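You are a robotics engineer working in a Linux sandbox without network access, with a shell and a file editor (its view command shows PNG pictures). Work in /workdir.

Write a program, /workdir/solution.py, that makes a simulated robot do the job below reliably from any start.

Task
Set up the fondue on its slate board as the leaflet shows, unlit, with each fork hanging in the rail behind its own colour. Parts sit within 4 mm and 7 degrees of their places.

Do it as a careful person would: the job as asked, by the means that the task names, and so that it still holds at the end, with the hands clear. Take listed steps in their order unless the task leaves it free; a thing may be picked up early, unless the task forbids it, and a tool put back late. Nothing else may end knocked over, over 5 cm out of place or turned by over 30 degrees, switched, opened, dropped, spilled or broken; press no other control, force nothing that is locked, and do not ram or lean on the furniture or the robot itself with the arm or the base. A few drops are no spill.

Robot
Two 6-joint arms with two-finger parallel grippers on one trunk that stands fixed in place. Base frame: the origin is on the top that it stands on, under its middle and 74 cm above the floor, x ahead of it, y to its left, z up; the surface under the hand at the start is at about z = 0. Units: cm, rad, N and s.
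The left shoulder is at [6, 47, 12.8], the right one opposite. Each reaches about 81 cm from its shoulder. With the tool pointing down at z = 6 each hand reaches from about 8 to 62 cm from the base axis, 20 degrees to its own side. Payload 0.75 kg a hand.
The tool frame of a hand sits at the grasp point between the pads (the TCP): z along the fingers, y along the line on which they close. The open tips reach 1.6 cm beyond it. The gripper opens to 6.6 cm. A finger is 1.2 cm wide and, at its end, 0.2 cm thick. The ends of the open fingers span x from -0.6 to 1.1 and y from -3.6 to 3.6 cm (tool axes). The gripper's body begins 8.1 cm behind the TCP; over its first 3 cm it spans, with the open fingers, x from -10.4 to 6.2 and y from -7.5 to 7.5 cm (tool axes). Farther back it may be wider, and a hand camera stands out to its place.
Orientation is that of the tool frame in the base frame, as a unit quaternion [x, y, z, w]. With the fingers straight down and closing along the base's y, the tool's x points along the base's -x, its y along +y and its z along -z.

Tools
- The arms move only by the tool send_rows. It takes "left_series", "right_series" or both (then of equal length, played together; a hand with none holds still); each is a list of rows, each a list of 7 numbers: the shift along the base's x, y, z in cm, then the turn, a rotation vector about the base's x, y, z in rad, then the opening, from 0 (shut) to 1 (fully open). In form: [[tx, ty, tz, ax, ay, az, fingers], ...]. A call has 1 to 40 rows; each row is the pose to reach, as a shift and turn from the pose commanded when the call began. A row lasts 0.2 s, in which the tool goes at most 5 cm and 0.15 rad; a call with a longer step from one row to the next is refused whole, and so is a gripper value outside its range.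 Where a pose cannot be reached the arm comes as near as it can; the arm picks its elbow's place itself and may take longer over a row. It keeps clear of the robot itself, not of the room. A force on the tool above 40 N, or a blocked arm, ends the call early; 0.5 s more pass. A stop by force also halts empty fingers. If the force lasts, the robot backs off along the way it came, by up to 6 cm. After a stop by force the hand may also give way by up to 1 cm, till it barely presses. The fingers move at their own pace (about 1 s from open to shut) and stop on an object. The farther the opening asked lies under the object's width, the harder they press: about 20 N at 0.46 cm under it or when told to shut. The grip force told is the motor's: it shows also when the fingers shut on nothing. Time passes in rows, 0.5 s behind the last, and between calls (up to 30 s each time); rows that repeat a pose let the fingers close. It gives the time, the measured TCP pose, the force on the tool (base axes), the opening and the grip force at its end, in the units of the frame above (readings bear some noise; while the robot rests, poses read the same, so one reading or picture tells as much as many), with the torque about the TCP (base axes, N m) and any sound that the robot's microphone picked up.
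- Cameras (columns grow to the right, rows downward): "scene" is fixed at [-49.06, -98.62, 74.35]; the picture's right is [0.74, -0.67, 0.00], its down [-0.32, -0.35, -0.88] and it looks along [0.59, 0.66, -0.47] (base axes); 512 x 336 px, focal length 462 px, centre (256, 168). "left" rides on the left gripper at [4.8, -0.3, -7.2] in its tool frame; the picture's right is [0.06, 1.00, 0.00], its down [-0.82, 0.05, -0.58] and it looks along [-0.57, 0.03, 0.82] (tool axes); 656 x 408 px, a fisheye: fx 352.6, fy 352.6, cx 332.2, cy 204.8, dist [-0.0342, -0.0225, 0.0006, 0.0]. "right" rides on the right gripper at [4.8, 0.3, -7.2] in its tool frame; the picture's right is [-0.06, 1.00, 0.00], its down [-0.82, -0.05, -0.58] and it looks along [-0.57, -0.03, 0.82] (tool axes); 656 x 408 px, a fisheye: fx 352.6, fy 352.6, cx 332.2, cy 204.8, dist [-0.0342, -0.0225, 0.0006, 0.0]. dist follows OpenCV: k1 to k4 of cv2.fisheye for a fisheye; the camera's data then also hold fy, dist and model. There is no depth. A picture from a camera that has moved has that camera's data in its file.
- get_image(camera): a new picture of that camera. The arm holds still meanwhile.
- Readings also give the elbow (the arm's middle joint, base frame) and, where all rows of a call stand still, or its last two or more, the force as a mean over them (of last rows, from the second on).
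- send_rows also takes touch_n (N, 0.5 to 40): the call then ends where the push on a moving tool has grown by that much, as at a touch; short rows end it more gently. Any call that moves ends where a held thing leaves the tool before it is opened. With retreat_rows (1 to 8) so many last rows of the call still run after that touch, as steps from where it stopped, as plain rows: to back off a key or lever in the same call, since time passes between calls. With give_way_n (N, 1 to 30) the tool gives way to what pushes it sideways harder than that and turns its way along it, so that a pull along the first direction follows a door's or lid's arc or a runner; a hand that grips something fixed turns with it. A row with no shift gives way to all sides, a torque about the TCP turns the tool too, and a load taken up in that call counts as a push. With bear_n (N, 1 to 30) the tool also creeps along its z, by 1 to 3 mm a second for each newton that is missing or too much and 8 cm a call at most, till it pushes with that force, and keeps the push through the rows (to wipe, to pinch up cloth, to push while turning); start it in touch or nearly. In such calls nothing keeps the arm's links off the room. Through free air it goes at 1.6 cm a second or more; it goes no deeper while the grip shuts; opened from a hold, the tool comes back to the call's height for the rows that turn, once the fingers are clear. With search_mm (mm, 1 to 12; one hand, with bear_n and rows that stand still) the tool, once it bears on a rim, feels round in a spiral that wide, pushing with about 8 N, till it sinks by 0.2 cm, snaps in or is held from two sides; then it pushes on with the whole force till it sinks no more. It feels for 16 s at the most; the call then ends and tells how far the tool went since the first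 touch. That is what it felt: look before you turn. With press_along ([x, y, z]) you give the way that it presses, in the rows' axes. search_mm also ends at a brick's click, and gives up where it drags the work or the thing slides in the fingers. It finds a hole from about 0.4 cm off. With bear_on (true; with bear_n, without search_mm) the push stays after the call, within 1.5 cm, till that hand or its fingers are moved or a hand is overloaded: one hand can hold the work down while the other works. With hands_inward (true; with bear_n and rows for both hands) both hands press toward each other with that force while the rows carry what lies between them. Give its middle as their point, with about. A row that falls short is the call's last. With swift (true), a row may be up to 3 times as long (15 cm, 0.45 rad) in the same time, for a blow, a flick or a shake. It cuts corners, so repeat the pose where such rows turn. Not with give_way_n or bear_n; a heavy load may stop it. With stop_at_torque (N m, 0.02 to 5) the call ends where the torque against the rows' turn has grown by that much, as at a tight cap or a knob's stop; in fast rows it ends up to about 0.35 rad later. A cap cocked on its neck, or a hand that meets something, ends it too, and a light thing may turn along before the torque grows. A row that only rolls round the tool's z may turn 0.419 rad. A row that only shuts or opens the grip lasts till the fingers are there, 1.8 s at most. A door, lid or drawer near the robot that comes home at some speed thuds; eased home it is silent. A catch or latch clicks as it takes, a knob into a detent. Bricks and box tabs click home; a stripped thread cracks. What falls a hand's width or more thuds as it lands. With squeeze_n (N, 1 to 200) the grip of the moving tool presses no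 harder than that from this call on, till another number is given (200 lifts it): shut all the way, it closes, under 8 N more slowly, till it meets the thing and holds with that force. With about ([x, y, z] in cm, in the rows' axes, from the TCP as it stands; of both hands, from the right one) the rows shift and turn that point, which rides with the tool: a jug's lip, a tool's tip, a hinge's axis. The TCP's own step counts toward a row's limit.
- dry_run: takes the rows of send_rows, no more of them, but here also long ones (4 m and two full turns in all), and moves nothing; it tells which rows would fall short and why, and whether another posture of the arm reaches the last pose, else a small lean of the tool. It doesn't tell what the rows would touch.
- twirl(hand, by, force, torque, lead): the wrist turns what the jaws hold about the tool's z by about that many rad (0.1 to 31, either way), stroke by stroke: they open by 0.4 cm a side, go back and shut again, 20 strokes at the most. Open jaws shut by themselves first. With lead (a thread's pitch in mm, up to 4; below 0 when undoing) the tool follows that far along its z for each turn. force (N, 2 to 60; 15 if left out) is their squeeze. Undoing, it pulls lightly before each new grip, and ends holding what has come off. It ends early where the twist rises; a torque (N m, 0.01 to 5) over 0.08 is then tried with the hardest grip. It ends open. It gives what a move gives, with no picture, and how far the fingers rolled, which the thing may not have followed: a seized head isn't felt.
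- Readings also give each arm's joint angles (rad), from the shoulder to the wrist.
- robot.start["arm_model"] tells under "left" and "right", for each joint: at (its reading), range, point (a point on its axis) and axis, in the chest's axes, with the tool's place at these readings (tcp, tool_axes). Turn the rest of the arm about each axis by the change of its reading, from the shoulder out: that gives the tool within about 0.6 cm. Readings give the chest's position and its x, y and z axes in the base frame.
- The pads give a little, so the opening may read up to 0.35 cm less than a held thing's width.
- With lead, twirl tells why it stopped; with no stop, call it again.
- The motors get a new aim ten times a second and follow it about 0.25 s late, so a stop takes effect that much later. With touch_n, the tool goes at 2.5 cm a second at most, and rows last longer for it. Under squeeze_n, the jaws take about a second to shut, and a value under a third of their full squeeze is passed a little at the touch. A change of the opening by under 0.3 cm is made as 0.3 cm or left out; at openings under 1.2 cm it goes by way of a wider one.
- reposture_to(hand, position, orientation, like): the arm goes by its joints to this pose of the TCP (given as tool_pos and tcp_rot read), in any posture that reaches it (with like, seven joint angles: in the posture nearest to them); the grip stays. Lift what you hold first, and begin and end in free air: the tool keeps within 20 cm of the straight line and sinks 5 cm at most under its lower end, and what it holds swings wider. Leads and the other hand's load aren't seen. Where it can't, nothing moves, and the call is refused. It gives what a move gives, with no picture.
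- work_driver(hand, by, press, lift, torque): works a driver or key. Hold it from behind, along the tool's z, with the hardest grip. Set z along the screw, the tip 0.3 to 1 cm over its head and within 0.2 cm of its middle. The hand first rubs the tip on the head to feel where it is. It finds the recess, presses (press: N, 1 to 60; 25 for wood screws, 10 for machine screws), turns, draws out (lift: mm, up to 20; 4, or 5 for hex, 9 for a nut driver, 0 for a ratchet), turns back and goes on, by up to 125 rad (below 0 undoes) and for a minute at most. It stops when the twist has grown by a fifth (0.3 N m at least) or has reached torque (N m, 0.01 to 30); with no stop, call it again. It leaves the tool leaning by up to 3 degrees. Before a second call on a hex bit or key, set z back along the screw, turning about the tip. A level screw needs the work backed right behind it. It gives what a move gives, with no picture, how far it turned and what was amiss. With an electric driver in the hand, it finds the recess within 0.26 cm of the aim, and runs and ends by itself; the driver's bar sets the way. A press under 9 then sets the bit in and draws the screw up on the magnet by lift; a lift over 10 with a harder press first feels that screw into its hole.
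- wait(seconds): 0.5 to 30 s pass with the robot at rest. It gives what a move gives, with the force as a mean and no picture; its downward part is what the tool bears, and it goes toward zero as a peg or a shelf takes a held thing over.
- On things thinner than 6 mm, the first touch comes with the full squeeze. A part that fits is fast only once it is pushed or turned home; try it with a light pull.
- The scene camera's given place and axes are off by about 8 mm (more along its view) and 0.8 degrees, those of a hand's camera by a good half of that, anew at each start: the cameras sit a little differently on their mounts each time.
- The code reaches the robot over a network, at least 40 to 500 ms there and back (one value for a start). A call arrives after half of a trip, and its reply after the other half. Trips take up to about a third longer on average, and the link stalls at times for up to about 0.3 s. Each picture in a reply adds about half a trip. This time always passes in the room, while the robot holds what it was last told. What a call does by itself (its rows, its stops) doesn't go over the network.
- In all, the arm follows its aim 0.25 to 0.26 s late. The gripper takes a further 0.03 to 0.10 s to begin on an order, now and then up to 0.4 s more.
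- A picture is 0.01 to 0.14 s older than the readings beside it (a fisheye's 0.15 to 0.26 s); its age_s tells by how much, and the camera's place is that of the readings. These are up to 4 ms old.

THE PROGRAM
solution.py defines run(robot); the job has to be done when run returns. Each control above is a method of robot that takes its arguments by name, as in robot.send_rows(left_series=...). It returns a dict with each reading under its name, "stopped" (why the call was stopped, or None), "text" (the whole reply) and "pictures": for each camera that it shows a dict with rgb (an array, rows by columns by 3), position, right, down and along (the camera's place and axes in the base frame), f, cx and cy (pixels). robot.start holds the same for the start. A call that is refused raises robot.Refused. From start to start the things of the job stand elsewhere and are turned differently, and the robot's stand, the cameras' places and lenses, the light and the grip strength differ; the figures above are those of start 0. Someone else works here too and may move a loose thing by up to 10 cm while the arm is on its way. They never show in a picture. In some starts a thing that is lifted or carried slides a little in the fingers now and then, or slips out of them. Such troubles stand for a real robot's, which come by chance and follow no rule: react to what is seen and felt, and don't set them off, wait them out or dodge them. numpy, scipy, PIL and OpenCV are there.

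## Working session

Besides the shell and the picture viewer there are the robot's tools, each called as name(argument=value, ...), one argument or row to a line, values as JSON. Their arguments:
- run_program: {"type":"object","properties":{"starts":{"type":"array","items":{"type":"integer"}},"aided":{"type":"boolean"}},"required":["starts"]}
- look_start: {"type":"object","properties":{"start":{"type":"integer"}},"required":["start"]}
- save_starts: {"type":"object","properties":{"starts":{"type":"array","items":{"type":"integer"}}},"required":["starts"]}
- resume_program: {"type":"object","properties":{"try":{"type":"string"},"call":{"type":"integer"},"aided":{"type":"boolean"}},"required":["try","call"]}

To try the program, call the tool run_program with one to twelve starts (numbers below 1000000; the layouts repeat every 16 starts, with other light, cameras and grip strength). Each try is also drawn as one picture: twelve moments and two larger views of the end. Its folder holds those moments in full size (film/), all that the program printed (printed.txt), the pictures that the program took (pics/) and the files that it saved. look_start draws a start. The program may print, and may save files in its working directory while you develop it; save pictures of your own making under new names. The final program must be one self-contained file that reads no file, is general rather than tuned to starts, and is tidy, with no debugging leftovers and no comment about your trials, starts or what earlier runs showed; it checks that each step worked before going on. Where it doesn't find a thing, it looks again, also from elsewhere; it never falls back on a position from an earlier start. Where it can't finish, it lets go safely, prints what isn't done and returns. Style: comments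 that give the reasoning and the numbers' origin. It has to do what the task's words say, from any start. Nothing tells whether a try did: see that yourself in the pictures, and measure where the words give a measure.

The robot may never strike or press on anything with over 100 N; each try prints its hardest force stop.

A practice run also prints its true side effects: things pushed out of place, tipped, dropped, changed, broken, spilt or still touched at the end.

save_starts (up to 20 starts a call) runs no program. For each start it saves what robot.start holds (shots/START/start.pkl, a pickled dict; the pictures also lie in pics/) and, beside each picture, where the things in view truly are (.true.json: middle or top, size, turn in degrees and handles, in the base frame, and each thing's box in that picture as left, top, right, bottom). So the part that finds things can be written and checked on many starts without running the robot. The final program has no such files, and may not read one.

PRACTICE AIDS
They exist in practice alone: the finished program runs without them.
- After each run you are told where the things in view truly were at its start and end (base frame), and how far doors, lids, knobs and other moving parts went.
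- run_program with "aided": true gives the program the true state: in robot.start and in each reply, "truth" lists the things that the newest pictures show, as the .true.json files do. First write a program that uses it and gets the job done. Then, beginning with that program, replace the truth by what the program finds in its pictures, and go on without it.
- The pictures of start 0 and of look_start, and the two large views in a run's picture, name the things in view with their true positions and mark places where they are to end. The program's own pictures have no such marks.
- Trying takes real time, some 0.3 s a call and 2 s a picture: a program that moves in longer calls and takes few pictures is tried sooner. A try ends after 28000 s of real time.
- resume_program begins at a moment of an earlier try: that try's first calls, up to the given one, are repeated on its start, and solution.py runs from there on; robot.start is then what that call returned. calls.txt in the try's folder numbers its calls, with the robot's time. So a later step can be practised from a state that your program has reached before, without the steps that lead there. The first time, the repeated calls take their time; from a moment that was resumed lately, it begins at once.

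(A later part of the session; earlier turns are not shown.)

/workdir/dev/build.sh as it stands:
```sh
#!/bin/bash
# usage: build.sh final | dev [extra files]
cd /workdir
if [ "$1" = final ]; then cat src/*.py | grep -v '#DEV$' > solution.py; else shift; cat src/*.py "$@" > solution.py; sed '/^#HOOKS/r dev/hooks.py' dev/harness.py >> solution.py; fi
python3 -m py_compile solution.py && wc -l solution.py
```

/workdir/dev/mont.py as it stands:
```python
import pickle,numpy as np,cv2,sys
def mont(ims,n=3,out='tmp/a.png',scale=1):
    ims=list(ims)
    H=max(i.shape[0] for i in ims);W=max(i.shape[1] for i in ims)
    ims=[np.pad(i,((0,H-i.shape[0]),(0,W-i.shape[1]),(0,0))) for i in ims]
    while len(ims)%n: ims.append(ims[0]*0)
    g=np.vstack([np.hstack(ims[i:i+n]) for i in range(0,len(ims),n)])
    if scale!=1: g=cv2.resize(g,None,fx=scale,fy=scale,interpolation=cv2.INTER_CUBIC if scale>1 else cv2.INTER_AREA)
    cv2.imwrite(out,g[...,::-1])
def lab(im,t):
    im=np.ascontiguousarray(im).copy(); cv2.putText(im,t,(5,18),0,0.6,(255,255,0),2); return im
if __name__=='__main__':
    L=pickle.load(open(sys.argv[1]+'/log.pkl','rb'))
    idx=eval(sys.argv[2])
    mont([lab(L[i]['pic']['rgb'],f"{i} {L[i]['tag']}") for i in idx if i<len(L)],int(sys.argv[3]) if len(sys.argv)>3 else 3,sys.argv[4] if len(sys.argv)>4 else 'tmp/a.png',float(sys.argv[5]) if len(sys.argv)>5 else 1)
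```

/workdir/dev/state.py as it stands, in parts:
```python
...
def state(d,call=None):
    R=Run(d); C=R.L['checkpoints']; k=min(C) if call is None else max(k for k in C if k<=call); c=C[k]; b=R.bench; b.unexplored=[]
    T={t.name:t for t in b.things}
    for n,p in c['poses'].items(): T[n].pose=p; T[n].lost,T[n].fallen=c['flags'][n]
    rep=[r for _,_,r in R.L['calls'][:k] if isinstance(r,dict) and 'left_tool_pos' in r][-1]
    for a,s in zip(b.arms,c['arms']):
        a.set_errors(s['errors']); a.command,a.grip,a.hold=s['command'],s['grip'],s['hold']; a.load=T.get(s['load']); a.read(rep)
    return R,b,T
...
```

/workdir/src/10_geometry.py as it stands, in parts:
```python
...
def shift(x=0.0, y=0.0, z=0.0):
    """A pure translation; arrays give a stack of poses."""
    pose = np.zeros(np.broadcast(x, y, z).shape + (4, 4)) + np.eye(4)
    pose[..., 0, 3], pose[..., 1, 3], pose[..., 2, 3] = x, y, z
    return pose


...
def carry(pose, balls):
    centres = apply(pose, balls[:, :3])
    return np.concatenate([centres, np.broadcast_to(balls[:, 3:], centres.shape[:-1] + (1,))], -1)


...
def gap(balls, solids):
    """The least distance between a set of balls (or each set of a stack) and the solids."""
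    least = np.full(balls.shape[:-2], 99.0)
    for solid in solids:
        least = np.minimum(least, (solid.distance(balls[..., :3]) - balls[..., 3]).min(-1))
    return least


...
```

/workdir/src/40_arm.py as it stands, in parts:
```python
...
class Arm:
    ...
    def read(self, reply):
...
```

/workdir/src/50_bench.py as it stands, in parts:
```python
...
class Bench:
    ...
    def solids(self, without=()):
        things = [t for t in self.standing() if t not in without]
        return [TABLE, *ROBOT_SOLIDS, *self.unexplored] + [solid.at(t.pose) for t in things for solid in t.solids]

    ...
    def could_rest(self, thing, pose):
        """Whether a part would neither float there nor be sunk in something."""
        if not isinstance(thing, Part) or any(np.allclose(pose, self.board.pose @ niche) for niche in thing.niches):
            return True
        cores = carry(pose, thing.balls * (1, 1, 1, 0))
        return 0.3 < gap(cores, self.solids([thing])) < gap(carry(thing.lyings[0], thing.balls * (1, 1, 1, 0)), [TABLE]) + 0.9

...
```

```bash
cd /workdir; cat dev/harness.py dev/hooks.py dev/state.py dev/t_plan.py dev/n.sh dev/x_work.py dev/ed.py; ls runs shots
```

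```text
# ======================= development harness (never part of the final file) =======================
import pickle as _pickle, time as _time, traceback as _traceback
_LOG = dict(calls=[], views=[], notes=[])
_STATE = dict(truth=None, t=0.0, tag='')
def _strip(reply):
    r = dict(reply)
    r['pictures'] = {c: {k: v for k, v in p.items() if k != 'rgb'} for c, p in (reply.get('pictures') or {}).items()}
    return r
class _Recorder:
    def __init__(s, robot):
        s._r, s.start, s.Refused = robot, robot.start, robot.Refused
        _LOG['start'] = _strip(robot.start); _STATE['truth'] = robot.start.get('truth')
    def __getattr__(s, name):
        def call(**kw):
            try:
                reply = getattr(s._r, name)(**kw)
            except s.Refused as e:
                _LOG['calls'].append((name, kw, str(e))); raise
            _LOG['calls'].append((name, kw, _strip(reply)))
            if reply.get('truth'): _STATE['truth'] = reply['truth']
            _STATE['t'] = reply.get('t', _STATE['t'])
            if name == 'send_rows' and (reply['stopped'] or 'short' in reply['text']): note('STOP', reply['stopped'], reply['text'][:300].replace('\n', ' | '))
            return reply
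        return call
def note(*a):
    line = f"[{len(_LOG['calls'])} v{len(_LOG['views'])-1} {_STATE['t']:.0f}s] " + ' '.join(str(np.round(x, 3).tolist() if isinstance(x, (np.ndarray, float, np.floating)) else x) for x in a)
    _LOG['notes'].append(line)
    if _STATE.get('echo'): print(line)
_picture = Arm.picture
def _logged_picture(arm):
    v = _picture(arm); v.index = len(_LOG['views'])
    _LOG['views'].append(dict(call=len(_LOG['calls']), side=arm.side, tag=_STATE['tag'], q={a.side: a.q for a in (arm, arm.other)},
                              opening={a.side: a.opening for a in (arm, arm.other)}, errors={a.side: a.errors.copy() for a in (arm, arm.other)}))
    return v
Arm.picture = _logged_picture
_solve = Calibration.solve
def _logged_solve(self):
    r = _solve(self); b = self.bench.board.pose
    _STATE.setdefault('costs', []).append(int(self.cost))
    if len(self.fingers) == 2 and not _STATE.get('said'):
        _STATE['said'] = 1
        note('calib', _STATE['costs'], self.jumps, r, self.values[30:], *[a.errors for a in self.bench.arms])
    _LOG['errors'] = {a.side: a.errors.copy() for a in self.bench.arms}; _LOG['board'] = b
    return r
Calibration.solve = _logged_solve
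#HOOKS
_run = run
def run(robot):
    t0 = _time.process_time()
    try:
        _run(_Recorder(robot))
    except Exception:
        note(_traceback.format_exc()); print(_traceback.format_exc()[-900:])
    finally:
        note('cpu', _time.process_time() - t0)
        if not _STATE.get('echo'):
            _pickle.dump(_LOG, open('log.pkl', 'wb')); open('notes.txt', 'w').write('\n'.join(_LOG['notes']) + '\n')
def shown(what, part, fit, views, quiet=False):
    _LOG.setdefault('fits', []).append(dict(what=what, name=part.name, pose=fit.pose, before=part.pose, views=[v.index for v in views], cams=[v.pose for v in views], match=fit.match,
        poses={t.name: t.pose for t in _STATE['bench'].things}, board=_STATE['bench'].board.pose, credit=getattr(fit, 'credit', None), count=fit.count))
    before = fit.pose if part.pose is None else part.pose; nose = getattr(part, 'nose', np.eye(4))
    if not quiet: note('  %s#%d' % (what, len(_LOG['fits']) - 1), fit.count, round(fit.match, 2), round(getattr(fit, 'credit', 0), 2) or '', 'turn', to_step(fit.pose @ inv(before))[:3].round(2), 'nose', (fit.pose @ nose - before @ nose)[:3, 3].round(2))
_bench_init = Bench.__init__
def _logged_bench(self, robot):
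    _bench_init(self, robot); _STATE['bench'] = self
Bench.__init__ = _logged_bench
def truly(part):
    T = _STATE['truth'] or []
    B = [t for t in T if t['name'] == 'fondue board']; P = [t for t in T if t['name'] == ('fondue fork' if isinstance(part, Fork) else part.name)]
    if not B or not P or part.pose is None: return ''
    t = min(P, key=lambda t: np.linalg.norm(t['centre'] - part.pose[:3, 3])); b = shift(*B[0]['centre'][:2]) @ turn('z', np.radians(B[0]['yaw']))
    return 'TRUE %s %.0f' % (point(inv(b), t['centre']).round(2).tolist(), np.degrees(wrap(np.radians(t['yaw'] - B[0]['yaw']))))
def checkpoint(bench):
    _LOG.setdefault('checkpoints', {})[len(_LOG['calls'])] = dict(poses={t.name: t.pose for t in bench.things}, flags={t.name: (t.lost, t.fallen) for t in bench.things},
        arms=[dict(errors=a.errors, command=a.command, grip=a.grip, load=a.load and a.load.name, hold=a.hold, held_width=a.held_width) for a in bench.arms])
exec(open('/workdir/dev/load.py').read())
def state(d,call=None):
    R=Run(d); C=R.L['checkpoints']; k=min(C) if call is None else max(k for k in C if k<=call); c=C[k]; b=R.bench; b.unexplored=[]
    T={t.name:t for t in b.things}
    for n,p in c['poses'].items(): T[n].pose=p; T[n].lost,T[n].fallen=c['flags'][n]
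    rep=[r for _,_,r in R.L['calls'][:k] if isinstance(r,dict) and 'left_tool_pos' in r][-1]
    for a,s in zip(b.arms,c['arms']):
        a.set_errors(s['errors']); a.command,a.grip,a.hold=s['command'],s['grip'],s['hold']; a.load=T.get(s['load']); a.read(rep)
    return R,b,T
if __name__=='__main__':
    R,b,T=state(sys.argv[1],int(sys.argv[2]) if len(sys.argv)>2 else None)
    print(*[f'{t.name[:6]} {t.pose[:3,3].round(1).tolist()} {np.degrees(heading(t.pose)):.0f};' for t in b.things if t.pose is not None])
exec(open('dev/load.py').read())
def layout(s,jit=None):
    r=_R(); r.start=pickle.load(open(f'shots/{s}/start.pkl','rb')); b=Bench(r); b.unexplored=[]
    T={'leaflet':shift(66,-30)@turn('z',-PI/2)}
    for c in('scene','left','right'):
        for t in json.load(open(f'shots/{s}/pics/000_{c}.true.json'))['things']: T[t['name']]=shift(*t['centre'][:2])@turn('z',np.radians(t['yaw']))
    T['board']=T['fondue board']
    if jit is not None:
        T['board']=shift(*jit.uniform(-2,2,2))@T['board']@turn('z',jit.uniform(-.08,.08))
        for n in('flame regulator','pot stand','fondue pot'): T[n]=T[n]@turn('z',jit.uniform(0,7))
    T['flame regulator']=T['flame regulator']@shift(x=-2.65); T['leaflet']=T['leaflet']@shift(y=-9.65)
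    for c,x in zip(('yellow','blue','purple','red','white','green'),np.arange(-10.5,11,4.2)): T[c+' fork']=T['fork rest']@shift(x,.2,1.8)@turn('z',PI)@turn('x',PI/2)
    for t in b.things: t.pose=T[t.name]
    for a in b.arms: a.q=a.parked
    return b
if __name__=='__main__':
  for s in eval(sys.argv[1]):
    b=layout(s); t0=time.time(); out=[]
    forks=sorted(b.parts[:6],key=lambda f:-np.linalg.norm((b.board.pose@f.seat)[:3,3]-b.arms[1].chain.shoulder))
    for p in forks+b.parts[6:]:
        txt=p.name.split()[0 if isinstance(p,Fork) else -1][:4]+':'
        for i in range(3):
            try: m=plan(b,p)
            except Trouble: m=Move(0)
            if m.arm is None: txt+='NONE'; break
            p.pose=m.goal; loc=inv(b.board.pose)@m.goal
            txt+=f'{m.arm.side[0].upper()}{m.cost:.1f}t{180-np.degrees(lean(m.grip)):.0f}'+(f'r{m.roll}' if m.roll else '')
            e=inv(p.seat)@loc
            if np.linalg.norm(e[:3,3])<.1 and (not p.period or abs(wrap(heading(e),p.period))<.01): break
            txt+=f'>({loc[0,3]:.0f},{np.degrees(heading(loc)):.0f})'
        p.pose=b.board.pose@p.seat; out.append(txt)
    print(s,f'{time.time()-t0:.0f}s',*out)
#!/bin/bash
# compact notes: n.sh RUNGLOB [extra pattern to drop]
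for d in /workdir/runs/$1*; do echo "== $(basename $d)"; grep -v " lower \|at grip\|closed \|lifted\|confirm\|settled\|${2:-zzzz}" $d/notes.txt | sed -E 's/^\[([0-9]+) v-?[0-9]+ [0-9]+s\] +/\1 /; s/, / /g; s/-0\.0([] ])/0\1/g; s/0\.0([] ])/0\1/g; s/([[ -])0\./\1./g' | cut -c1-140; done
def run(robot):
    job = resumed(robot)
    for a in job.bench.arms:
        if a.load: a.load.failures = 1; job.install(a.load)
    job.set_up(); job.finish()
import glob
def path(n): return glob.glob(f'/workdir/src/{n}_*.py')[0] if isinstance(n,int) else '/workdir/'+n
def sub(n,a,b):
    f=path(n); s=open(f).read()
    if s.count(a)!=1: print('EDIT FAILED',n,s.count(a),a[:70]); return
    open(f,'w').write(s.replace(a,b))
def between(n,a,b,new):
    f=path(n); s=open(f).read()
    if s.count(a)!=1 or b and b not in s[s.index(a)+1:]: print('EDIT FAILED',n,s.count(a),a[:70]); open('/workdir/tmp/failed.txt','w').write(new); return
    i=s.index(a); j=s.index(b,i+1) if b else len(s); open(f,'w').write(s[:i]+new+s[j:])
runs:
002_start1
003_start7
004_start7
005_start0
005_start14
005_start3
006_start0
006_start3
007_start3
008_start0
008_start13
008_start8
008_start9
009_start0
010_start0
011_start0
012_start0
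013_start0
014_start1
014_start13
014_start2
014_start3
015_start1
015_start13
015_start2
015_start3
016_start4
016_start5
016_start6
016_start7
016_start8
016_start9
017_start9
018_start9

shots:
0
1
10
11
12
13
14
15
2
3
4
5
6
7
8
9
```

```bash
cd /workdir; export OMP_NUM_THREADS=1; dev/build.sh dev; cat dev/load.py; cat > tmp/t1.py <<'E'
__name__='x'
exec(open('/workdir/dev/state.py').read())
import glob
for d in sorted(glob.glob('runs/01[56]_*')):
    R,b,T=state(d)
    out=[]
    for p in b.parts:
        if p.pose is None: out.append('None'); continue
        cores = carry(p.pose, p.balls * (1, 1, 1, 0))
        g=gap(cores,b.solids([p])); 
        s=f'{p.name[:3]}:{int(b.could_rest(p,p.pose))}({g:.2f},z{p.pose[2,3]:.1f})'
        if isinstance(p,Fork): s+=str(int(b.could_rest(p,shift(z=-1.2)@p.pose)))
        else: s+=str(int(b.could_rest(p,shift(z=1.4)@p.pose)))
        out.append(s)
    print(d[5:],*out)
E
python3 tmp/t1.py
```

```text
1962 solution.py
import sys,glob,pickle,time,json,os
exec(''.join(open(f).read() for f in sorted(glob.glob('/workdir/src/*.py'))))
note=shown=checkpoint=lambda *a:None
sys.path.insert(0,'/workdir/dev')
from mont import mont,lab
np.set_printoptions(precision=2,suppress=True,linewidth=170)
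class _R: pass
def rd(d,i):
    fs=sorted([f for f in glob.glob(d+'/pics/*.png') if not os.path.basename(f).startswith('000_')],key=lambda f:int(os.path.basename(f).split('_')[0]))
    return cv2.imread(fs[i])[...,::-1].copy()
class Run:
    def __init__(s,d):
        s.d=d; s.L=pickle.load(open(d+'/log.pkl','rb')); r=_R(); r.start=s.L['start']; s.bench=Bench(r); s.V=s.L['views']
        for a in s.bench.arms: a.set_errors(s.L['errors'][a.side])
    def view(s,i):
        m=s.V[i]
        for a in s.bench.arms: a.q=m['q'][a.side]; a.opening=m['opening'][a.side]
        rep=s.L['calls'][m['call']-1][2]; p=dict(rep['pictures'][m['side']]); p['rgb']=rd(s.d,i-len(s.V))
        v=View(p,s.bench.arms[m['side']=='right']); v.truth=rep.get('truth') or []; v.tag=m['tag']; v.index=i
        return v
    def tagged(s,tag): return [s.view(i) for i,m in enumerate(s.V) if m['tag']==tag]
def tr(v,name):
    T=[t for t in v.truth if t['name']==name]
    return shift(*T[0]['centre'][:2])@turn('z',np.radians(T[0]['yaw'])) if T else None
def draw(v,items,k=2,crop=None):
    im=cv2.resize(v.rgb.clip(0,255).astype('u1'),None,fx=k,fy=k,interpolation=cv2.INTER_CUBIC); P=[]
    for shape,pose in items:
        o=shape(point(inv(pose),v.eye)); px,n,seen=v.trace(o,pose); P.append(px[seen])
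        for p,m,sn in zip(px,n,seen):
            a=(p+.5)*k-.5
            if np.abs(a).max()<5000:
                cv2.line(im,tuple(np.rint(a*16).astype(int)),tuple(np.rint((a+m*3)*16).astype(int)),(255,0,255) if sn else (255,160,0),1,cv2.LINE_AA,4)
    if crop:
        P=np.vstack(P[:1]); c=(P.max(0)+P.min(0))/2*k if len(P) else np.array([328,204])*k
        x=int(np.clip(c[0]-crop[0]/2,0,max(0,im.shape[1]-crop[0]))); y=int(np.clip(c[1]-crop[1]/2,0,max(0,im.shape[0]-crop[1]))); im=im[y:y+crop[1],x:x+crop[0]]
    return im
def plane(v,pose,xr,yr,res,g=1.0):
    xs=np.arange(*xr,res); ys=np.arange(*yr,res)[::-1]
    W=apply(pose,np.stack(np.broadcast_arrays(xs[None],ys[:,None],0.),-1)); px=v.pixels(W).astype('f4')
    im=cv2.remap(v.rgb,px[...,0],px[...,1],cv2.INTER_CUBIC).clip(0,255).astype('u1')
    for x in np.arange(np.ceil(xr[0]/g)*g,xr[1],g):
        for y in np.arange(np.ceil(yr[0]/g)*g,yr[1],g):
            cv2.circle(im,(int(round((x-xs[0])/res)),int(round((ys[0]-y)/res))),1,(255,0,255),-1)
        cv2.putText(im,f'{x:g}',(int((x-xs[0])/res)-4,im.shape[0]-3),0,.35,(255,255,0))
    for y in np.arange(np.ceil(yr[0]/g)*g,yr[1],g): cv2.putText(im,f'{y:g}',(0,int((ys[0]-y)/res)+4),0,.35,(255,255,0))
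    return im
def first_truth(R):
    T={}
    for c in R.L['calls']:
        if isinstance(c[2],dict):
            for t in c[2].get('truth') or []: T.setdefault(t['name'],shift(*t['centre'][:2])@turn('z',np.radians(t['yaw'])))
    off=R.L['board']@inv(T['fondue board'])
    return {k:off@p for k,p in T.items()}
015_start1 red:1(0.48,z1.8)0 yel:1(0.48,z1.8)0 gre:1(0.49,z1.8)0 blu:1(0.49,z1.8)0 whi:1(0.47,z1.8)0 pur:1(0.48,z1.8)0 bur:1(1.10,z-0.0)0 fue:1(1.60,z0.0)0 fla:1(0.59,z-0.0)0 pot:1(0.48,z-0.0)0 fon:1(0.98,z0.0)0 spl:1(0.68,z0.0)0
015_start13 red:1(0.47,z1.8)0 yel:1(0.46,z1.8)0 gre:1(0.49,z1.8)0 blu:1(0.45,z1.8)0 whi:1(0.47,z1.8)0 pur:1(0.47,z1.8)0 bur:1(1.10,z0.0)0 fue:1(1.60,z-0.0)0 fla:1(0.61,z0.0)0 pot:1(0.50,z0.0)0 fon:1(0.97,z0.0)0 spl:1(0.68,z-0.0)0
015_start2 red:1(0.46,z1.8)0 yel:1(0.46,z1.8)0 gre:1(0.48,z1.8)0 blu:1(0.45,z1.8)0 whi:1(0.47,z1.8)0 pur:1(0.47,z1.8)0 bur:1(1.11,z0.0)0 fue:1(1.61,z0.0)0 fla:1(0.56,z-0.0)0 pot:1(0.47,z-0.0)0 fon:1(0.98,z0.0)0 spl:1(0.70,z0.0)0
015_start3 red:1(0.49,z1.8)0 yel:1(0.49,z1.8)0 gre:1(0.49,z1.8)0 blu:1(0.48,z1.8)0 whi:1(0.50,z1.8)0 pur:1(0.49,z1.8)0 bur:1(1.09,z-0.0)0 fue:1(1.61,z0.0)0 fla:1(0.59,z-0.0)0 pot:1(0.47,z-0.0)0 fon:1(0.98,z0.0)0 spl:1(0.69,z-0.0)0
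016_start4 red:0(-0.02,z0.6)0 yel:0(-0.07,z0.6)0 gre:1(0.49,z1.8)0 blu:1(0.46,z1.8)0 whi:1(0.48,z1.8)0 pur:1(0.47,z1.8)0 bur:1(1.10,z0.0)0 fue:1(1.60,z-0.0)0 fla:1(0.60,z0.0)0 pot:1(0.49,z0.0)0 fon:1(0.99,z-0.0)0 spl:1(0.69,z0.0)0
016_start5 red:1(0.47,z1.8)0 yel:0(-0.35,z0.6)0 gre:1(0.46,z1.8)0 blu:0(-0.33,z0.6)0 whi:1(0.47,z1.8)0 pur:1(0.47,z1.8)0 bur:1(1.10,z0.0)0 fue:1(1.61,z0.0)0 fla:1(0.60,z0.0)0 pot:1(0.48,z-0.0)0 fon:1(1.00,z0.0)0 spl:1(0.70,z0.0)0
016_start6 red:1(0.49,z1.8)0 yel:1(0.48,z1.8)0 gre:1(0.51,z1.8)0 blu:1(0.49,z1.8)0 whi:1(0.50,z1.8)0 pur:1(0.48,z1.8)0 bur:1(1.09,z-0.0)0 fue:1(1.59,z-0.0)0 fla:1(0.59,z-0.0)0 pot:1(0.48,z-0.0)0 fon:1(0.98,z-0.0)0 spl:1(0.68,z0.0)0
016_start7 red:1(0.49,z1.8)0 yel:1(0.49,z1.8)0 gre:1(0.49,z1.8)0 blu:1(0.50,z1.8)0 whi:1(0.49,z1.8)0 pur:1(0.49,z1.8)0 bur:1(1.10,z-0.0)0 fue:1(1.60,z0.0)0 fla:1(0.60,z0.0)0 pot:1(0.49,z-0.0)0 fon:1(0.99,z-0.0)0 spl:1(0.68,z0.0)0
016_start8 red:1(0.48,z1.8)0 yel:1(0.49,z1.8)0 gre:1(0.48,z1.8)0 blu:1(0.48,z1.8)0 whi:1(0.49,z1.8)0 pur:1(0.49,z1.8)0 bur:1(1.10,z0.0)0 fue:1(1.60,z-0.0)0 fla:1(0.60,z-0.0)0 pot:1(0.48,z-0.0)0 fon:1(0.98,z-0.0)0 spl:1(0.69,z-0.0)0
016_start9 red:1(0.48,z1.8)0 yel:1(0.46,z1.8)0 gre:1(0.49,z1.8)0 blu:1(0.47,z1.8)0 whi:1(0.49,z1.8)0 pur:1(0.48,z1.8)0 bur:1(1.09,z-0.0)0 fue:1(1.60,z-0.0)0 fla:1(0.60,z0.0)0 pot:1(0.48,z-0.0)0 fon:1(0.99,z-0.0)0 spl:1(0.69,z0.0)0
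```

```bash
cd /workdir; export OMP_NUM_THREADS=1; cat dev/cmd.py dev/x_pot.py; cat runs/018_start9/notes.txt | cut -c1-200 | tail -50
```

```text
exec(open('/workdir/dev/load.py').read())
L=pickle.load(open(sys.argv[1]+'/log.pkl','rb')); side=sys.argv[2]; lo=int(sys.argv[3]) if len(sys.argv)>3 else 0; hi=int(sys.argv[4]) if len(sys.argv)>4 else 99999
S=L['start']; sh=np.add(S['arm_model'][side]['point'][1],S['chest position']); ch=Chain(sh,1 if side=='right' else -1,np.zeros(6))
def rd(r):
    p=shift(*r[side+'_tool_pos']); p[:3,:3]=Rotation.from_quat(r[side+'_tcp_rot']).as_matrix(); return p
c=rd(S)
for i,(n,kw,r) in enumerate(L['calls']):
    rows=kw.get(side+'_series')
    if rows and not isinstance(r,str):
        row=np.array(rows[-1]); c=c.copy(); c[:3,3]+=row[:3]; c[:3,:3]=Rotation.from_rotvec(row[3:6]).as_matrix()@c[:3,:3]
        if lo<=i+1<=hi and abs(row[:6]).max()>0: print(i+1,len(rows),'cmd',ch.joints(c).round(2),'read',np.delete(r[side+'_joint angles'],2).round(2),'lag',(rd(r)-c)[:3,3].round(2),to_step(rd(r)@inv(c))[:3].round(3),'F',r[side+'_wrist_force'], 'SHORT' if 'short' in r['text'] else '', r['stopped'] or '')
        if r['stopped'] or 'short' in r['text']: c=rd(r)
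def run(robot):
    _STATE['echo']=1
    job = resumed(robot); b=job.bench; pot=b.parts[-2]; m=plan(b,pot); job.hands.pick(pot,m); a=m.arm
    for step in (0.15,0.3,0.6,1.2):
        for sign in (1,-1):
            d=-sign*unit((a.tool[:3,3]-a.chain.shoulder)*(1,1,0)); n=int(4.8/step) if sign>0 else 12
            r=robot.send_rows(left_series=[[*(d*4.8*(i+1)/n),0,0,0,0] for i in range(n)]); a.read(r)
            note(step,sign,r['stopped'],a.q,r['left_wrist_force'],a.tool[:3,3])
            if r['stopped']: breakcat: runs/018_start9/notes.txt: No such file or directory
```

```bash
cd /workdir; grep -h "STOP\|TROUBLE" runs/01[56]_*/notes.txt | cut -c1-170 | uniq -c -f3 | head -60; grep -c "STOP" runs/01[56]_*/notes.txt
```

```text
      1 [583 v74 770s] TROUBLE the burner holder has shifted in the fingers
      1 [675 v86 890s] TROUBLE the flame regulator is not where it was
      1 [820 v96 1144s] STOP stopped in row 1 (left hand): the held thing left the tool; the commanded pose is now the measured one t: 1144.1 | left_tool_pos: [15.53, 5.36, 5.64]
      1 [820 v96 1144s] TROUBLE the flame regulator has slipped out
      2 [1073 v128 1483s] TROUBLE there is no clear view of the splash guard
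      1 [1125 v134 1553s] STOP stopped in row 5 (left hand): the held thing left the tool; the commanded pose is now the measured one t: 1553.3 | left_tool_pos: [24.98, 3.93, 14.
      1 [1125 v134 1553s] TROUBLE the splash guard has slipped out
      1 [1139 v137 1575s] TROUBLE the splash guard is not where it was
      2 [1210 v155 1675s] TROUBLE there is no clear view of the splash guard
      2 [928 v108 1051s] TROUBLE the left arm finds no free way
      2 [1136 v132 1292s] TROUBLE there is no clear view of the splash guard
      8 [100 v28 148s] TROUBLE neither hand can take the red fork to its place
      8 [100 v28 148s] TROUBLE neither hand can take the yellow fork to its place
      8 [353 v52 447s] TROUBLE neither hand can take the red fork to its place
     16 [353 v52 447s] TROUBLE neither hand can take the yellow fork to its place
      8 [317 v48 472s] TROUBLE neither hand can take the blue fork to its place
      8 [447 v62 646s] TROUBLE neither hand can take the yellow fork to its place
      8 [447 v62 646s] TROUBLE neither hand can take the blue fork to its place
      2 [570 v79 618s] TROUBLE the blue fork does not go in
      1 [1201 v151 1238s] TROUBLE the pot stand is not where it was
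      2 [801 v96 946s] TROUBLE the burner holder is not where it was
      1 [882 v121 1049s] TROUBLE the burner holder is nowhere in sight
      1 [825 v100 1104s] TROUBLE the pot stand is not where it was
      1 [772 v89 930s] TROUBLE the burner holder is not where it was
      1 [994 v117 1211s] STOP stopped in row 4 (left hand): the force on the tool passed its limit at 40 N (the readings are from after the stop); the commanded pose is now the m
      1 [994 v117 1211s] TROUBLE the left arm was stopped
      1 [996 v117 1214s] STOP stopped in row 4 (left hand): the force on the tool passed its limit at 40 N (the readings are from after the stop); the commanded pose is now the m
      1 [996 v117 1214s] TROUBLE the left arm was stopped
      1 [998 v117 1217s] STOP stopped in row 5 (left hand): the force on the tool passed its limit at 40 N (the readings are from after the stop); the commanded pose is now the m
      1 [998 v117 1217s] TROUBLE the left arm was stopped
      1 [1002 v117 1223s] STOP stopped in row 5 (left hand): the force on the tool passed its limit at 40 N (the readings are from after the stop); the commanded pose is now the 
      1 [1002 v117 1223s] TROUBLE the left arm was stopped
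      1 [1006 v117 1229s] STOP stopped in row 6 (left hand): the force on the tool passed its limit at 40 N (the readings are from after the stop); the commanded pose is now the 
      1 [1006 v117 1229s] TROUBLE the left arm was stopped
      1 [1010 v117 1234s] STOP stopped in row 5 (left hand): the force on the tool passed its limit at 40 N (the readings are from after the stop); the commanded pose is now the 
      1 [1010 v117 1234s] TROUBLE the left arm was stopped
runs/015_start1/notes.txt:0
runs/015_start13/notes.txt:2
runs/015_start2/notes.txt:0
runs/015_start3/notes.txt:0
runs/016_start4/notes.txt:0
runs/016_start5/notes.txt:0
runs/016_start6/notes.txt:0
runs/016_start7/notes.txt:0
runs/016_start8/notes.txt:0
runs/016_start9/notes.txt:6
```

```bash
cd /workdir; export OMP_NUM_THREADS=1; cat runs/018_start9/printed.txt | cut -c1-200 | tail -14; python3 dev/cmd.py runs/016_start9 left 985 1025 | cut -c1-190; grep "MOVE fondue" runs/01[56]_*/notes.txt | cut -c1-150
```

```text
[7 v0 1193s]   confirm#0 114 0.71 0.71 turn [0.0, -0.0, -0.03] nose [-0.14, 0.3, 0.08]
[11 v1 1197s]   confirm#1 103 0.7 0.7 turn [0.0, -0.0, 0.05] nose [0.03, -0.01, -0.03]
[15 v1 1201s]   at grip [0.004, -0.0, -0.0] [0.061, -0.052, 0.095] 0.281
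[16 v1 1203s]   closed 0.46 [0.006, 0.003, -0.004] [0.042, 0.157, 0.077]
[19 v1 1207s]   lifted 0.51 [-0.008, -0.011, 0.003] [-0.091, 0.04, 0.343] -3.244
[20 v1 1214s] 0.15 1 None [0.324, 0.57, 1.233, -0.077, 0.837, 0.029] [19.2, -6.3, -5.7] [63.733, 28.942, 10.684]
[21 v1 1217s] 0.15 -1 None [0.324, 0.744, 0.882, -0.071, 0.985, 0.022] [-19.0, 6.5, -6.7] [68.261, 27.448, 12.266]
[22 v1 1221s] 0.3 1 None [0.325, 0.57, 1.236, -0.078, 0.834, 0.031] [19.9, -7.2, -5.7] [63.683, 28.902, 10.614]
[23 v1 1224s] 0.3 -1 None [0.325, 0.743, 0.886, -0.071, 0.983, 0.022] [-18.8, 6.1, -6.5] [68.212, 27.389, 12.216]
[24 v1 1226s] STOP stopped in row 5 (left hand): the force on the tool passed its limit at 40 N (the readings are from after the stop); the commanded pose is now the measured one t: 1225.5 | left_tool
[24 v1 1226s] 0.6 1 stopped in row 5 (left hand): the force on the tool passed its limit at 40 N (the readings are from after the stop); the commanded pose is now the measured one [0.323, 0.735, 1.026
[25 v1 1227s] 1.2 1 None [0.324, 0.581, 1.328, -0.083, 0.799, 0.029] [16.4, -6.1, -6.2] [62.008, 29.575, 6.783]
[26 v1 1230s] 1.2 -1 None [0.327, 0.73, 1.027, -0.079, 0.927, 0.015] [-17.2, 6.4, -5.1] [66.347, 27.977, 8.029]
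[26 v1 1230s] cpu 0.941
985 4 cmd [ 0.3   0.78  0.93  0.01  0.93 -0.15] read [ 0.29  0.77  0.94  0.03  0.93 -0.17] lag [-0.31  0.09 -0.21] [-0.01  0.01 -0.01] F [-15.0, 5.6, -0.6]  
986 1 cmd [ 0.29  0.8   0.9   0.02  0.94 -0.19] read [ 0.29  0.79  0.92  0.04  0.94 -0.21] lag [-0.36 -0.   -0.16] [-0.01  0.02 -0.01] F [-16.2, 4.8, -0.8]  
987 1 cmd [ 0.29  0.83  0.88  0.03  0.93 -0.21] read [ 0.29  0.82  0.9   0.06  0.94 -0.23] lag [-0.49  0.05 -0.02] [-0.01  0.01 -0.01] F [-6.2, 1.2, 2.2]  
988 1 cmd [ 0.29  0.87  0.84  0.03  0.94 -0.22] read [ 0.29  0.86  0.86  0.06  0.94 -0.24] lag [-0.24  0.23 -0.2 ] [-0.01  0.01 -0.01] F [-18.4, 4.8, -1.1]  
989 1 cmd [ 0.3   0.84  0.85  0.03  0.94 -0.21] read [ 0.29  0.86  0.84  0.06  0.96 -0.23] lag [-0.15  0.19 -1.33] [-0.01  0.03 -0.  ] F [9.6, -3.0, -1.1]  
990 4 cmd [ 0.3   0.84  0.85  0.03  0.94 -0.21] read [ 0.29  0.86  0.84  0.06  0.96 -0.21] lag [-0.2  -0.04 -1.25] [-0.02  0.04  0.01] F [3.9, -1.7, -0.1]  
991 1 cmd [ 0.3   0.83  0.82  0.03  0.98 -0.21] read [ 0.29  0.86  0.83  0.06  0.98 -0.22] lag [-0.51  0.04 -2.66] [-0.01  0.05  0.  ] F [3.4, -2.7, -8.0]  
992 4 cmd [ 0.3   0.82  0.75  0.02  1.04 -0.2 ] read [ 0.29  0.86  0.77  0.05  1.05 -0.24] lag [-0.54  0.17 -3.28] [ 0.01  0.06 -0.03] F [3.3, 0.0, -10.6]  
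993 1 cmd [ 0.3   0.82  0.71  0.02  1.08 -0.17] read [ 0.29  0.86  0.72  0.05  1.09 -0.21] lag [-0.4   0.21 -3.32] [ 0.01  0.06 -0.02] F [3.0, -1.0, -10.9]  
994 17 cmd [ 0.69  0.36  0.68 -0.4   1.7   0.6 ] read [ 0.29  0.86  0.74  0.04  1.14 -0.22] lag [ 18.76   6.11 -28.36] [ 0.01  0.15 -0.54] F [-9.9, 3.6, -2.9]  stopped in row 4 (left hand): 
995 1 cmd [ 0.29  0.86  0.72  0.04  1.17 -0.22] read [ 0.29  0.86  0.72  0.04  1.16 -0.22] lag [ 0.05 -0.02 -0.35] [ 0.  0. -0.] F [-10.2, 2.7, -5.8]  
996 17 cmd [ 0.68  0.33  0.75 -0.35  1.7   0.61] read [ 0.29  0.86  0.74  0.04  1.2  -0.23] lag [ 18.72   6.16 -27.71] [ 0.03  0.14 -0.55] F [5.5, -0.1, -1.6]  stopped in row 4 (left hand): 
997 1 cmd [ 0.29  0.86  0.71  0.04  1.23 -0.23] read [ 0.29  0.86  0.71  0.04  1.23 -0.23] lag [-0.03 -0.01 -0.44] [ 0.    0.01 -0.  ] F [-18.4, 5.6, -6.8]  
998 13 cmd [ 0.44  0.57  1.26 -0.45  0.96  0.88] read [ 0.33  0.84  0.81 -0.06  1.17  0.01] lag [ 4.43 -1.26 -3.04] [ 0.02  0.22 -0.57] F [-18.1, 5.7, -4.0]  stopped in row 5 (left hand): th
999 4 cmd [ 0.33  0.81  0.77 -0.06  1.2   0.01] read [ 0.32  0.84  0.76 -0.05  1.22 -0.  ] lag [-0.    0.17 -1.25] [ 0.01  0.02 -0.  ] F [-12.0, 3.9, -7.7]  
1000 1 cmd [ 0.33  0.8   0.77 -0.06  1.22  0.01] read [ 0.32  0.84  0.75 -0.05  1.23 -0.  ] lag [ 0.18  0.37 -1.64] [ 0.01  0.03 -0.01] F [4.7, -1.3, -5.5]  
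1001 1 cmd [ 0.34  0.8   0.74 -0.06  1.25  0.02] read [ 0.33  0.84  0.73 -0.06  1.26  0.01] lag [ 0.06  0.41 -2.65] [ 0.01  0.04 -0.  ] F [2.8, -0.2, -10.5]  
1002 16 cmd [ 0.09 -0.13  1.51 -0.04  1.39 -0.01] read [ 0.3   0.83  0.82 -0.05  1.26 -0.  ] lag [ 19.49 -14.58 -23.23] [ 0.04  0.13 -0.21] F [-16.7, 5.2, -4.9]  stopped in row 5 (left hand)
1003 1 cmd [ 0.3   0.82  0.79 -0.05  1.29 -0.  ] read [ 0.3   0.83  0.77 -0.06  1.3  -0.  ] lag [ 0.22  0.04 -0.12] [ 0.01 -0.   -0.  ] F [-13.8, 4.4, -5.5]  
1004 1 cmd [ 0.31  0.8   0.8  -0.05  1.31  0.  ] read [ 0.3   0.83  0.78 -0.06  1.31 -0.  ] lag [ 0.37  0.1  -0.89] [ 0.01  0.   -0.01] F [7.5, -2.6, -6.0]  
1005 4 cmd [ 0.31  0.8   0.73 -0.05  1.37  0.01] read [ 0.3   0.84  0.7  -0.06  1.38  0.  ] lag [ 0.36  0.16 -1.25] [ 0.01  0.01 -0.  ] F [-7.5, 1.9, -8.9]  
1006 10 cmd [ 0.43  0.49  1.38 -0.47  0.91  0.9 ] read [ 0.34  0.79  0.89 -0.15  1.21  0.27] lag [ 4.34 -1.02 -3.17] [ 0.01  0.26 -0.33] F [-17.0, 5.0, -3.5]  stopped in row 6 (left hand): t
1007 1 cmd [ 0.34  0.79  0.85 -0.15  1.24  0.27] read [ 0.34  0.8   0.83 -0.15  1.26  0.26] lag [ 0.14  0.28 -0.32] [0.01 0.01 0.  ] F [-19.5, 6.5, -6.0]  
1008 1 cmd [ 0.35  0.77  0.86 -0.14  1.26  0.28] read [ 0.34  0.81  0.83 -0.15  1.28  0.26] lag [ 0.29  0.54 -1.12] [ 0.01  0.02 -0.  ] F [-11.0, 3.5, -8.5]  
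1009 4 cmd [ 0.35  0.76  0.82 -0.14  1.3   0.28] read [ 0.34  0.81  0.8  -0.14  1.31  0.26] lag [ 0.16  0.57 -2.46] [ 0.02  0.04 -0.  ] F [2.7, -0.4, -11.4]  
1010 16 cmd [ 0.7   0.31  0.76 -0.39  1.85  0.84] read [ 0.34  0.78  0.78 -0.15  1.43  0.25] lag [ 17.13   6.77 -25.22] [ 0.04  0.24 -0.37] F [1.2, -0.1, -0.3]  stopped in row 5 (left hand):
1011 1 cmd [ 0.34  0.78  0.75 -0.15  1.46  0.24] read [ 0.34  0.79  0.76 -0.15  1.45  0.24] lag [-0.04  0.02 -0.63] [0. 0. 0.] F [-18.3, 7.2, -7.9]  
1012 1 cmd [ 0.34  0.81  0.68 -0.15  1.52  0.24] read [ 0.34  0.81  0.71 -0.15  1.5   0.24] lag [-0.06  0.03 -0.44] [0. 0. 0.] F [-20.6, 7.7, -7.6]  
1013 4 cmd [ 0.34  0.82  0.61 -0.14  1.58  0.23] read [ 0.34  0.83  0.6  -0.15  1.58  0.23] lag [ 0.01  0.   -0.34] [0.   0.01 0.  ] F [-13.6, 5.3, -6.2]  
1014 4 cmd [ 0.34  0.78  0.59 -0.14  1.59  0.23] read [ 0.34  0.83  0.57 -0.15  1.6   0.23] lag [ 0.24 -0.07 -1.93] [0.02 0.03 0.01] F [-0.9, 0.8, -8.8]  
1015 9 cmd [ 0.44  0.45  1.46 -0.48  0.89  0.92] read [ 0.44  0.48  1.46 -0.49  0.9   0.93] lag [-0.18 -0.05 -1.76] [ 0.03  0.03 -0.  ] F [14.8, -7.2, -6.1]  
1016 1 cmd [ 0.43  0.44  1.48 -0.49  0.85  0.94] read [ 0.44  0.48  1.48 -0.5   0.86  0.95] lag [-0.29 -0.31 -1.78] [ 0.03  0.03 -0.01] F [14.2, -7.4, -6.5]  
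1017 1 cmd [ 0.43  0.46  1.49 -0.49  0.83  0.95] read [ 0.44  0.48  1.48 -0.5   0.84  0.96] lag [-0.21 -0.25 -0.92] [ 0.02  0.02 -0.01] F [7.5, -4.4, -4.4]  
1018 1 cmd [ 0.43  0.46  1.5  -0.49  0.82  0.96] read [ 0.44  0.48  1.5  -0.51  0.83  0.96] lag [-0.21 -0.15 -0.62] [ 0.02  0.01 -0.01] F [9.1, -4.3, -1.0]  
1019 1 cmd [ 0.43  0.47  1.5  -0.5   0.81  0.96] read [ 0.44  0.48  1.5  -0.52  0.82  0.98] lag [-0.15  0.04 -0.44] [ 0.02  0.   -0.  ] F [8.5, -4.0, 0.4]  
1020 1 cmd [ 0.43  0.47  1.5  -0.49  0.81  0.96] read [ 0.44  0.48  1.51 -0.52  0.81  0.98] lag [-0.08  0.22 -0.16] [ 0.02 -0.    0.01] F [6.7, -2.4, 1.4]  
1021 1 cmd [ 0.44  0.48  1.51 -0.5   0.8   0.97] read [ 0.44  0.48  1.51 -0.52  0.81  0.99] lag [0.03 0.3  0.11] [ 0.02 -0.01  0.01] F [-1.4, 0.1, 0.8]  
1022 1 cmd [ 0.43  0.44  1.51 -0.51  0.8   0.98] read [ 0.44  0.48  1.51 -0.52  0.81  0.99] lag [-0.31 -0.07 -1.76] [ 0.03  0.03 -0.  ] F [8.6, -4.6, -7.9]  
1023 3 cmd [ 0.43  0.44  1.51 -0.51  0.8   0.98] read [ 0.44  0.46  1.51 -0.53  0.81  1.  ] lag [-0.2  -0.08 -0.96] [0.02 0.01 0.01] F [5.7, -3.4, -3.4]  
1024 1 cmd [ 0.44  0.42  1.52 -0.51  0.82  0.98] read [ 0.44  0.44  1.51 -0.53  0.81  1.  ] lag [ 0.26 -0.01 -0.6 ] [ 0.01 -0.    0.  ] F [11.7, -4.7, -3.6]  
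1025 1 cmd [ 0.45  0.4   1.53 -0.5   0.83  0.99] read [ 0.45  0.41  1.54 -0.53  0.82  1.01] lag [ 0.17 -0.07 -0.53] [ 0.01 -0.01  0.  ] F [11.3, -4.3, -3.0]  
runs/015_start1/notes.txt:[781 v100 1018s] MOVE fondue pot left 1.734 tilt 24.0 0.0 [0.0, -2.2, 7.7]
runs/015_start13/notes.txt:[933 v110 1299s] MOVE fondue pot left 1.869 tilt 24.0 0.0 [-0.0, -2.2, 7.7]
runs/015_start13/notes.txt:[994 v118 1378s] MOVE fondue pot left 1.882 tilt 24.0 0.0 [-0.0, -2.2, 7.7]
runs/015_start2/notes.txt:[1000 v116 1135s] MOVE fondue pot left 2.971 tilt 36.0 0.0 [0.0, -2.2, 7.7]
runs/015_start3/notes.txt:[786 v99 1131s] MOVE fondue pot left 1.248 tilt 12.0 0.0 [-0.0, -2.2, 7.7]
runs/016_start4/notes.txt:[553 v76 694s] MOVE fondue pot left 2.542 tilt 36.0 0.0 [0.0, -2.2, 7.7]
runs/016_start5/notes.txt:[675 v89 962s] MOVE fondue pot left 1.143 tilt 6.0 0.0 [0.0, -2.2, 7.7]
runs/016_start6/notes.txt:[1254 v159 1298s] MOVE fondue pot left 1.598 tilt 18.0 0.0 [0.0, -2.2, 7.7]
runs/016_start7/notes.txt:[1109 v147 1323s] MOVE fondue pot left 1.214 tilt 12.0 0.0 [-0.0, -2.2, 7.7]
runs/016_start8/notes.txt:[882 v108 1184s] MOVE fondue pot left 2.642 tilt 36.0 0.0 [-0.0, -2.2, 7.7]
runs/016_start9/notes.txt:[972 v115 1180s] MOVE fondue pot left 2.581 tilt 30.0 0.0 [0.0, -2.2, 7.7]
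runs/016_start9/notes.txt:[1038 v121 1264s] MOVE fondue pot left 1.93 tilt 12.0 0.0 [0.0, -2.2, 7.7]
```

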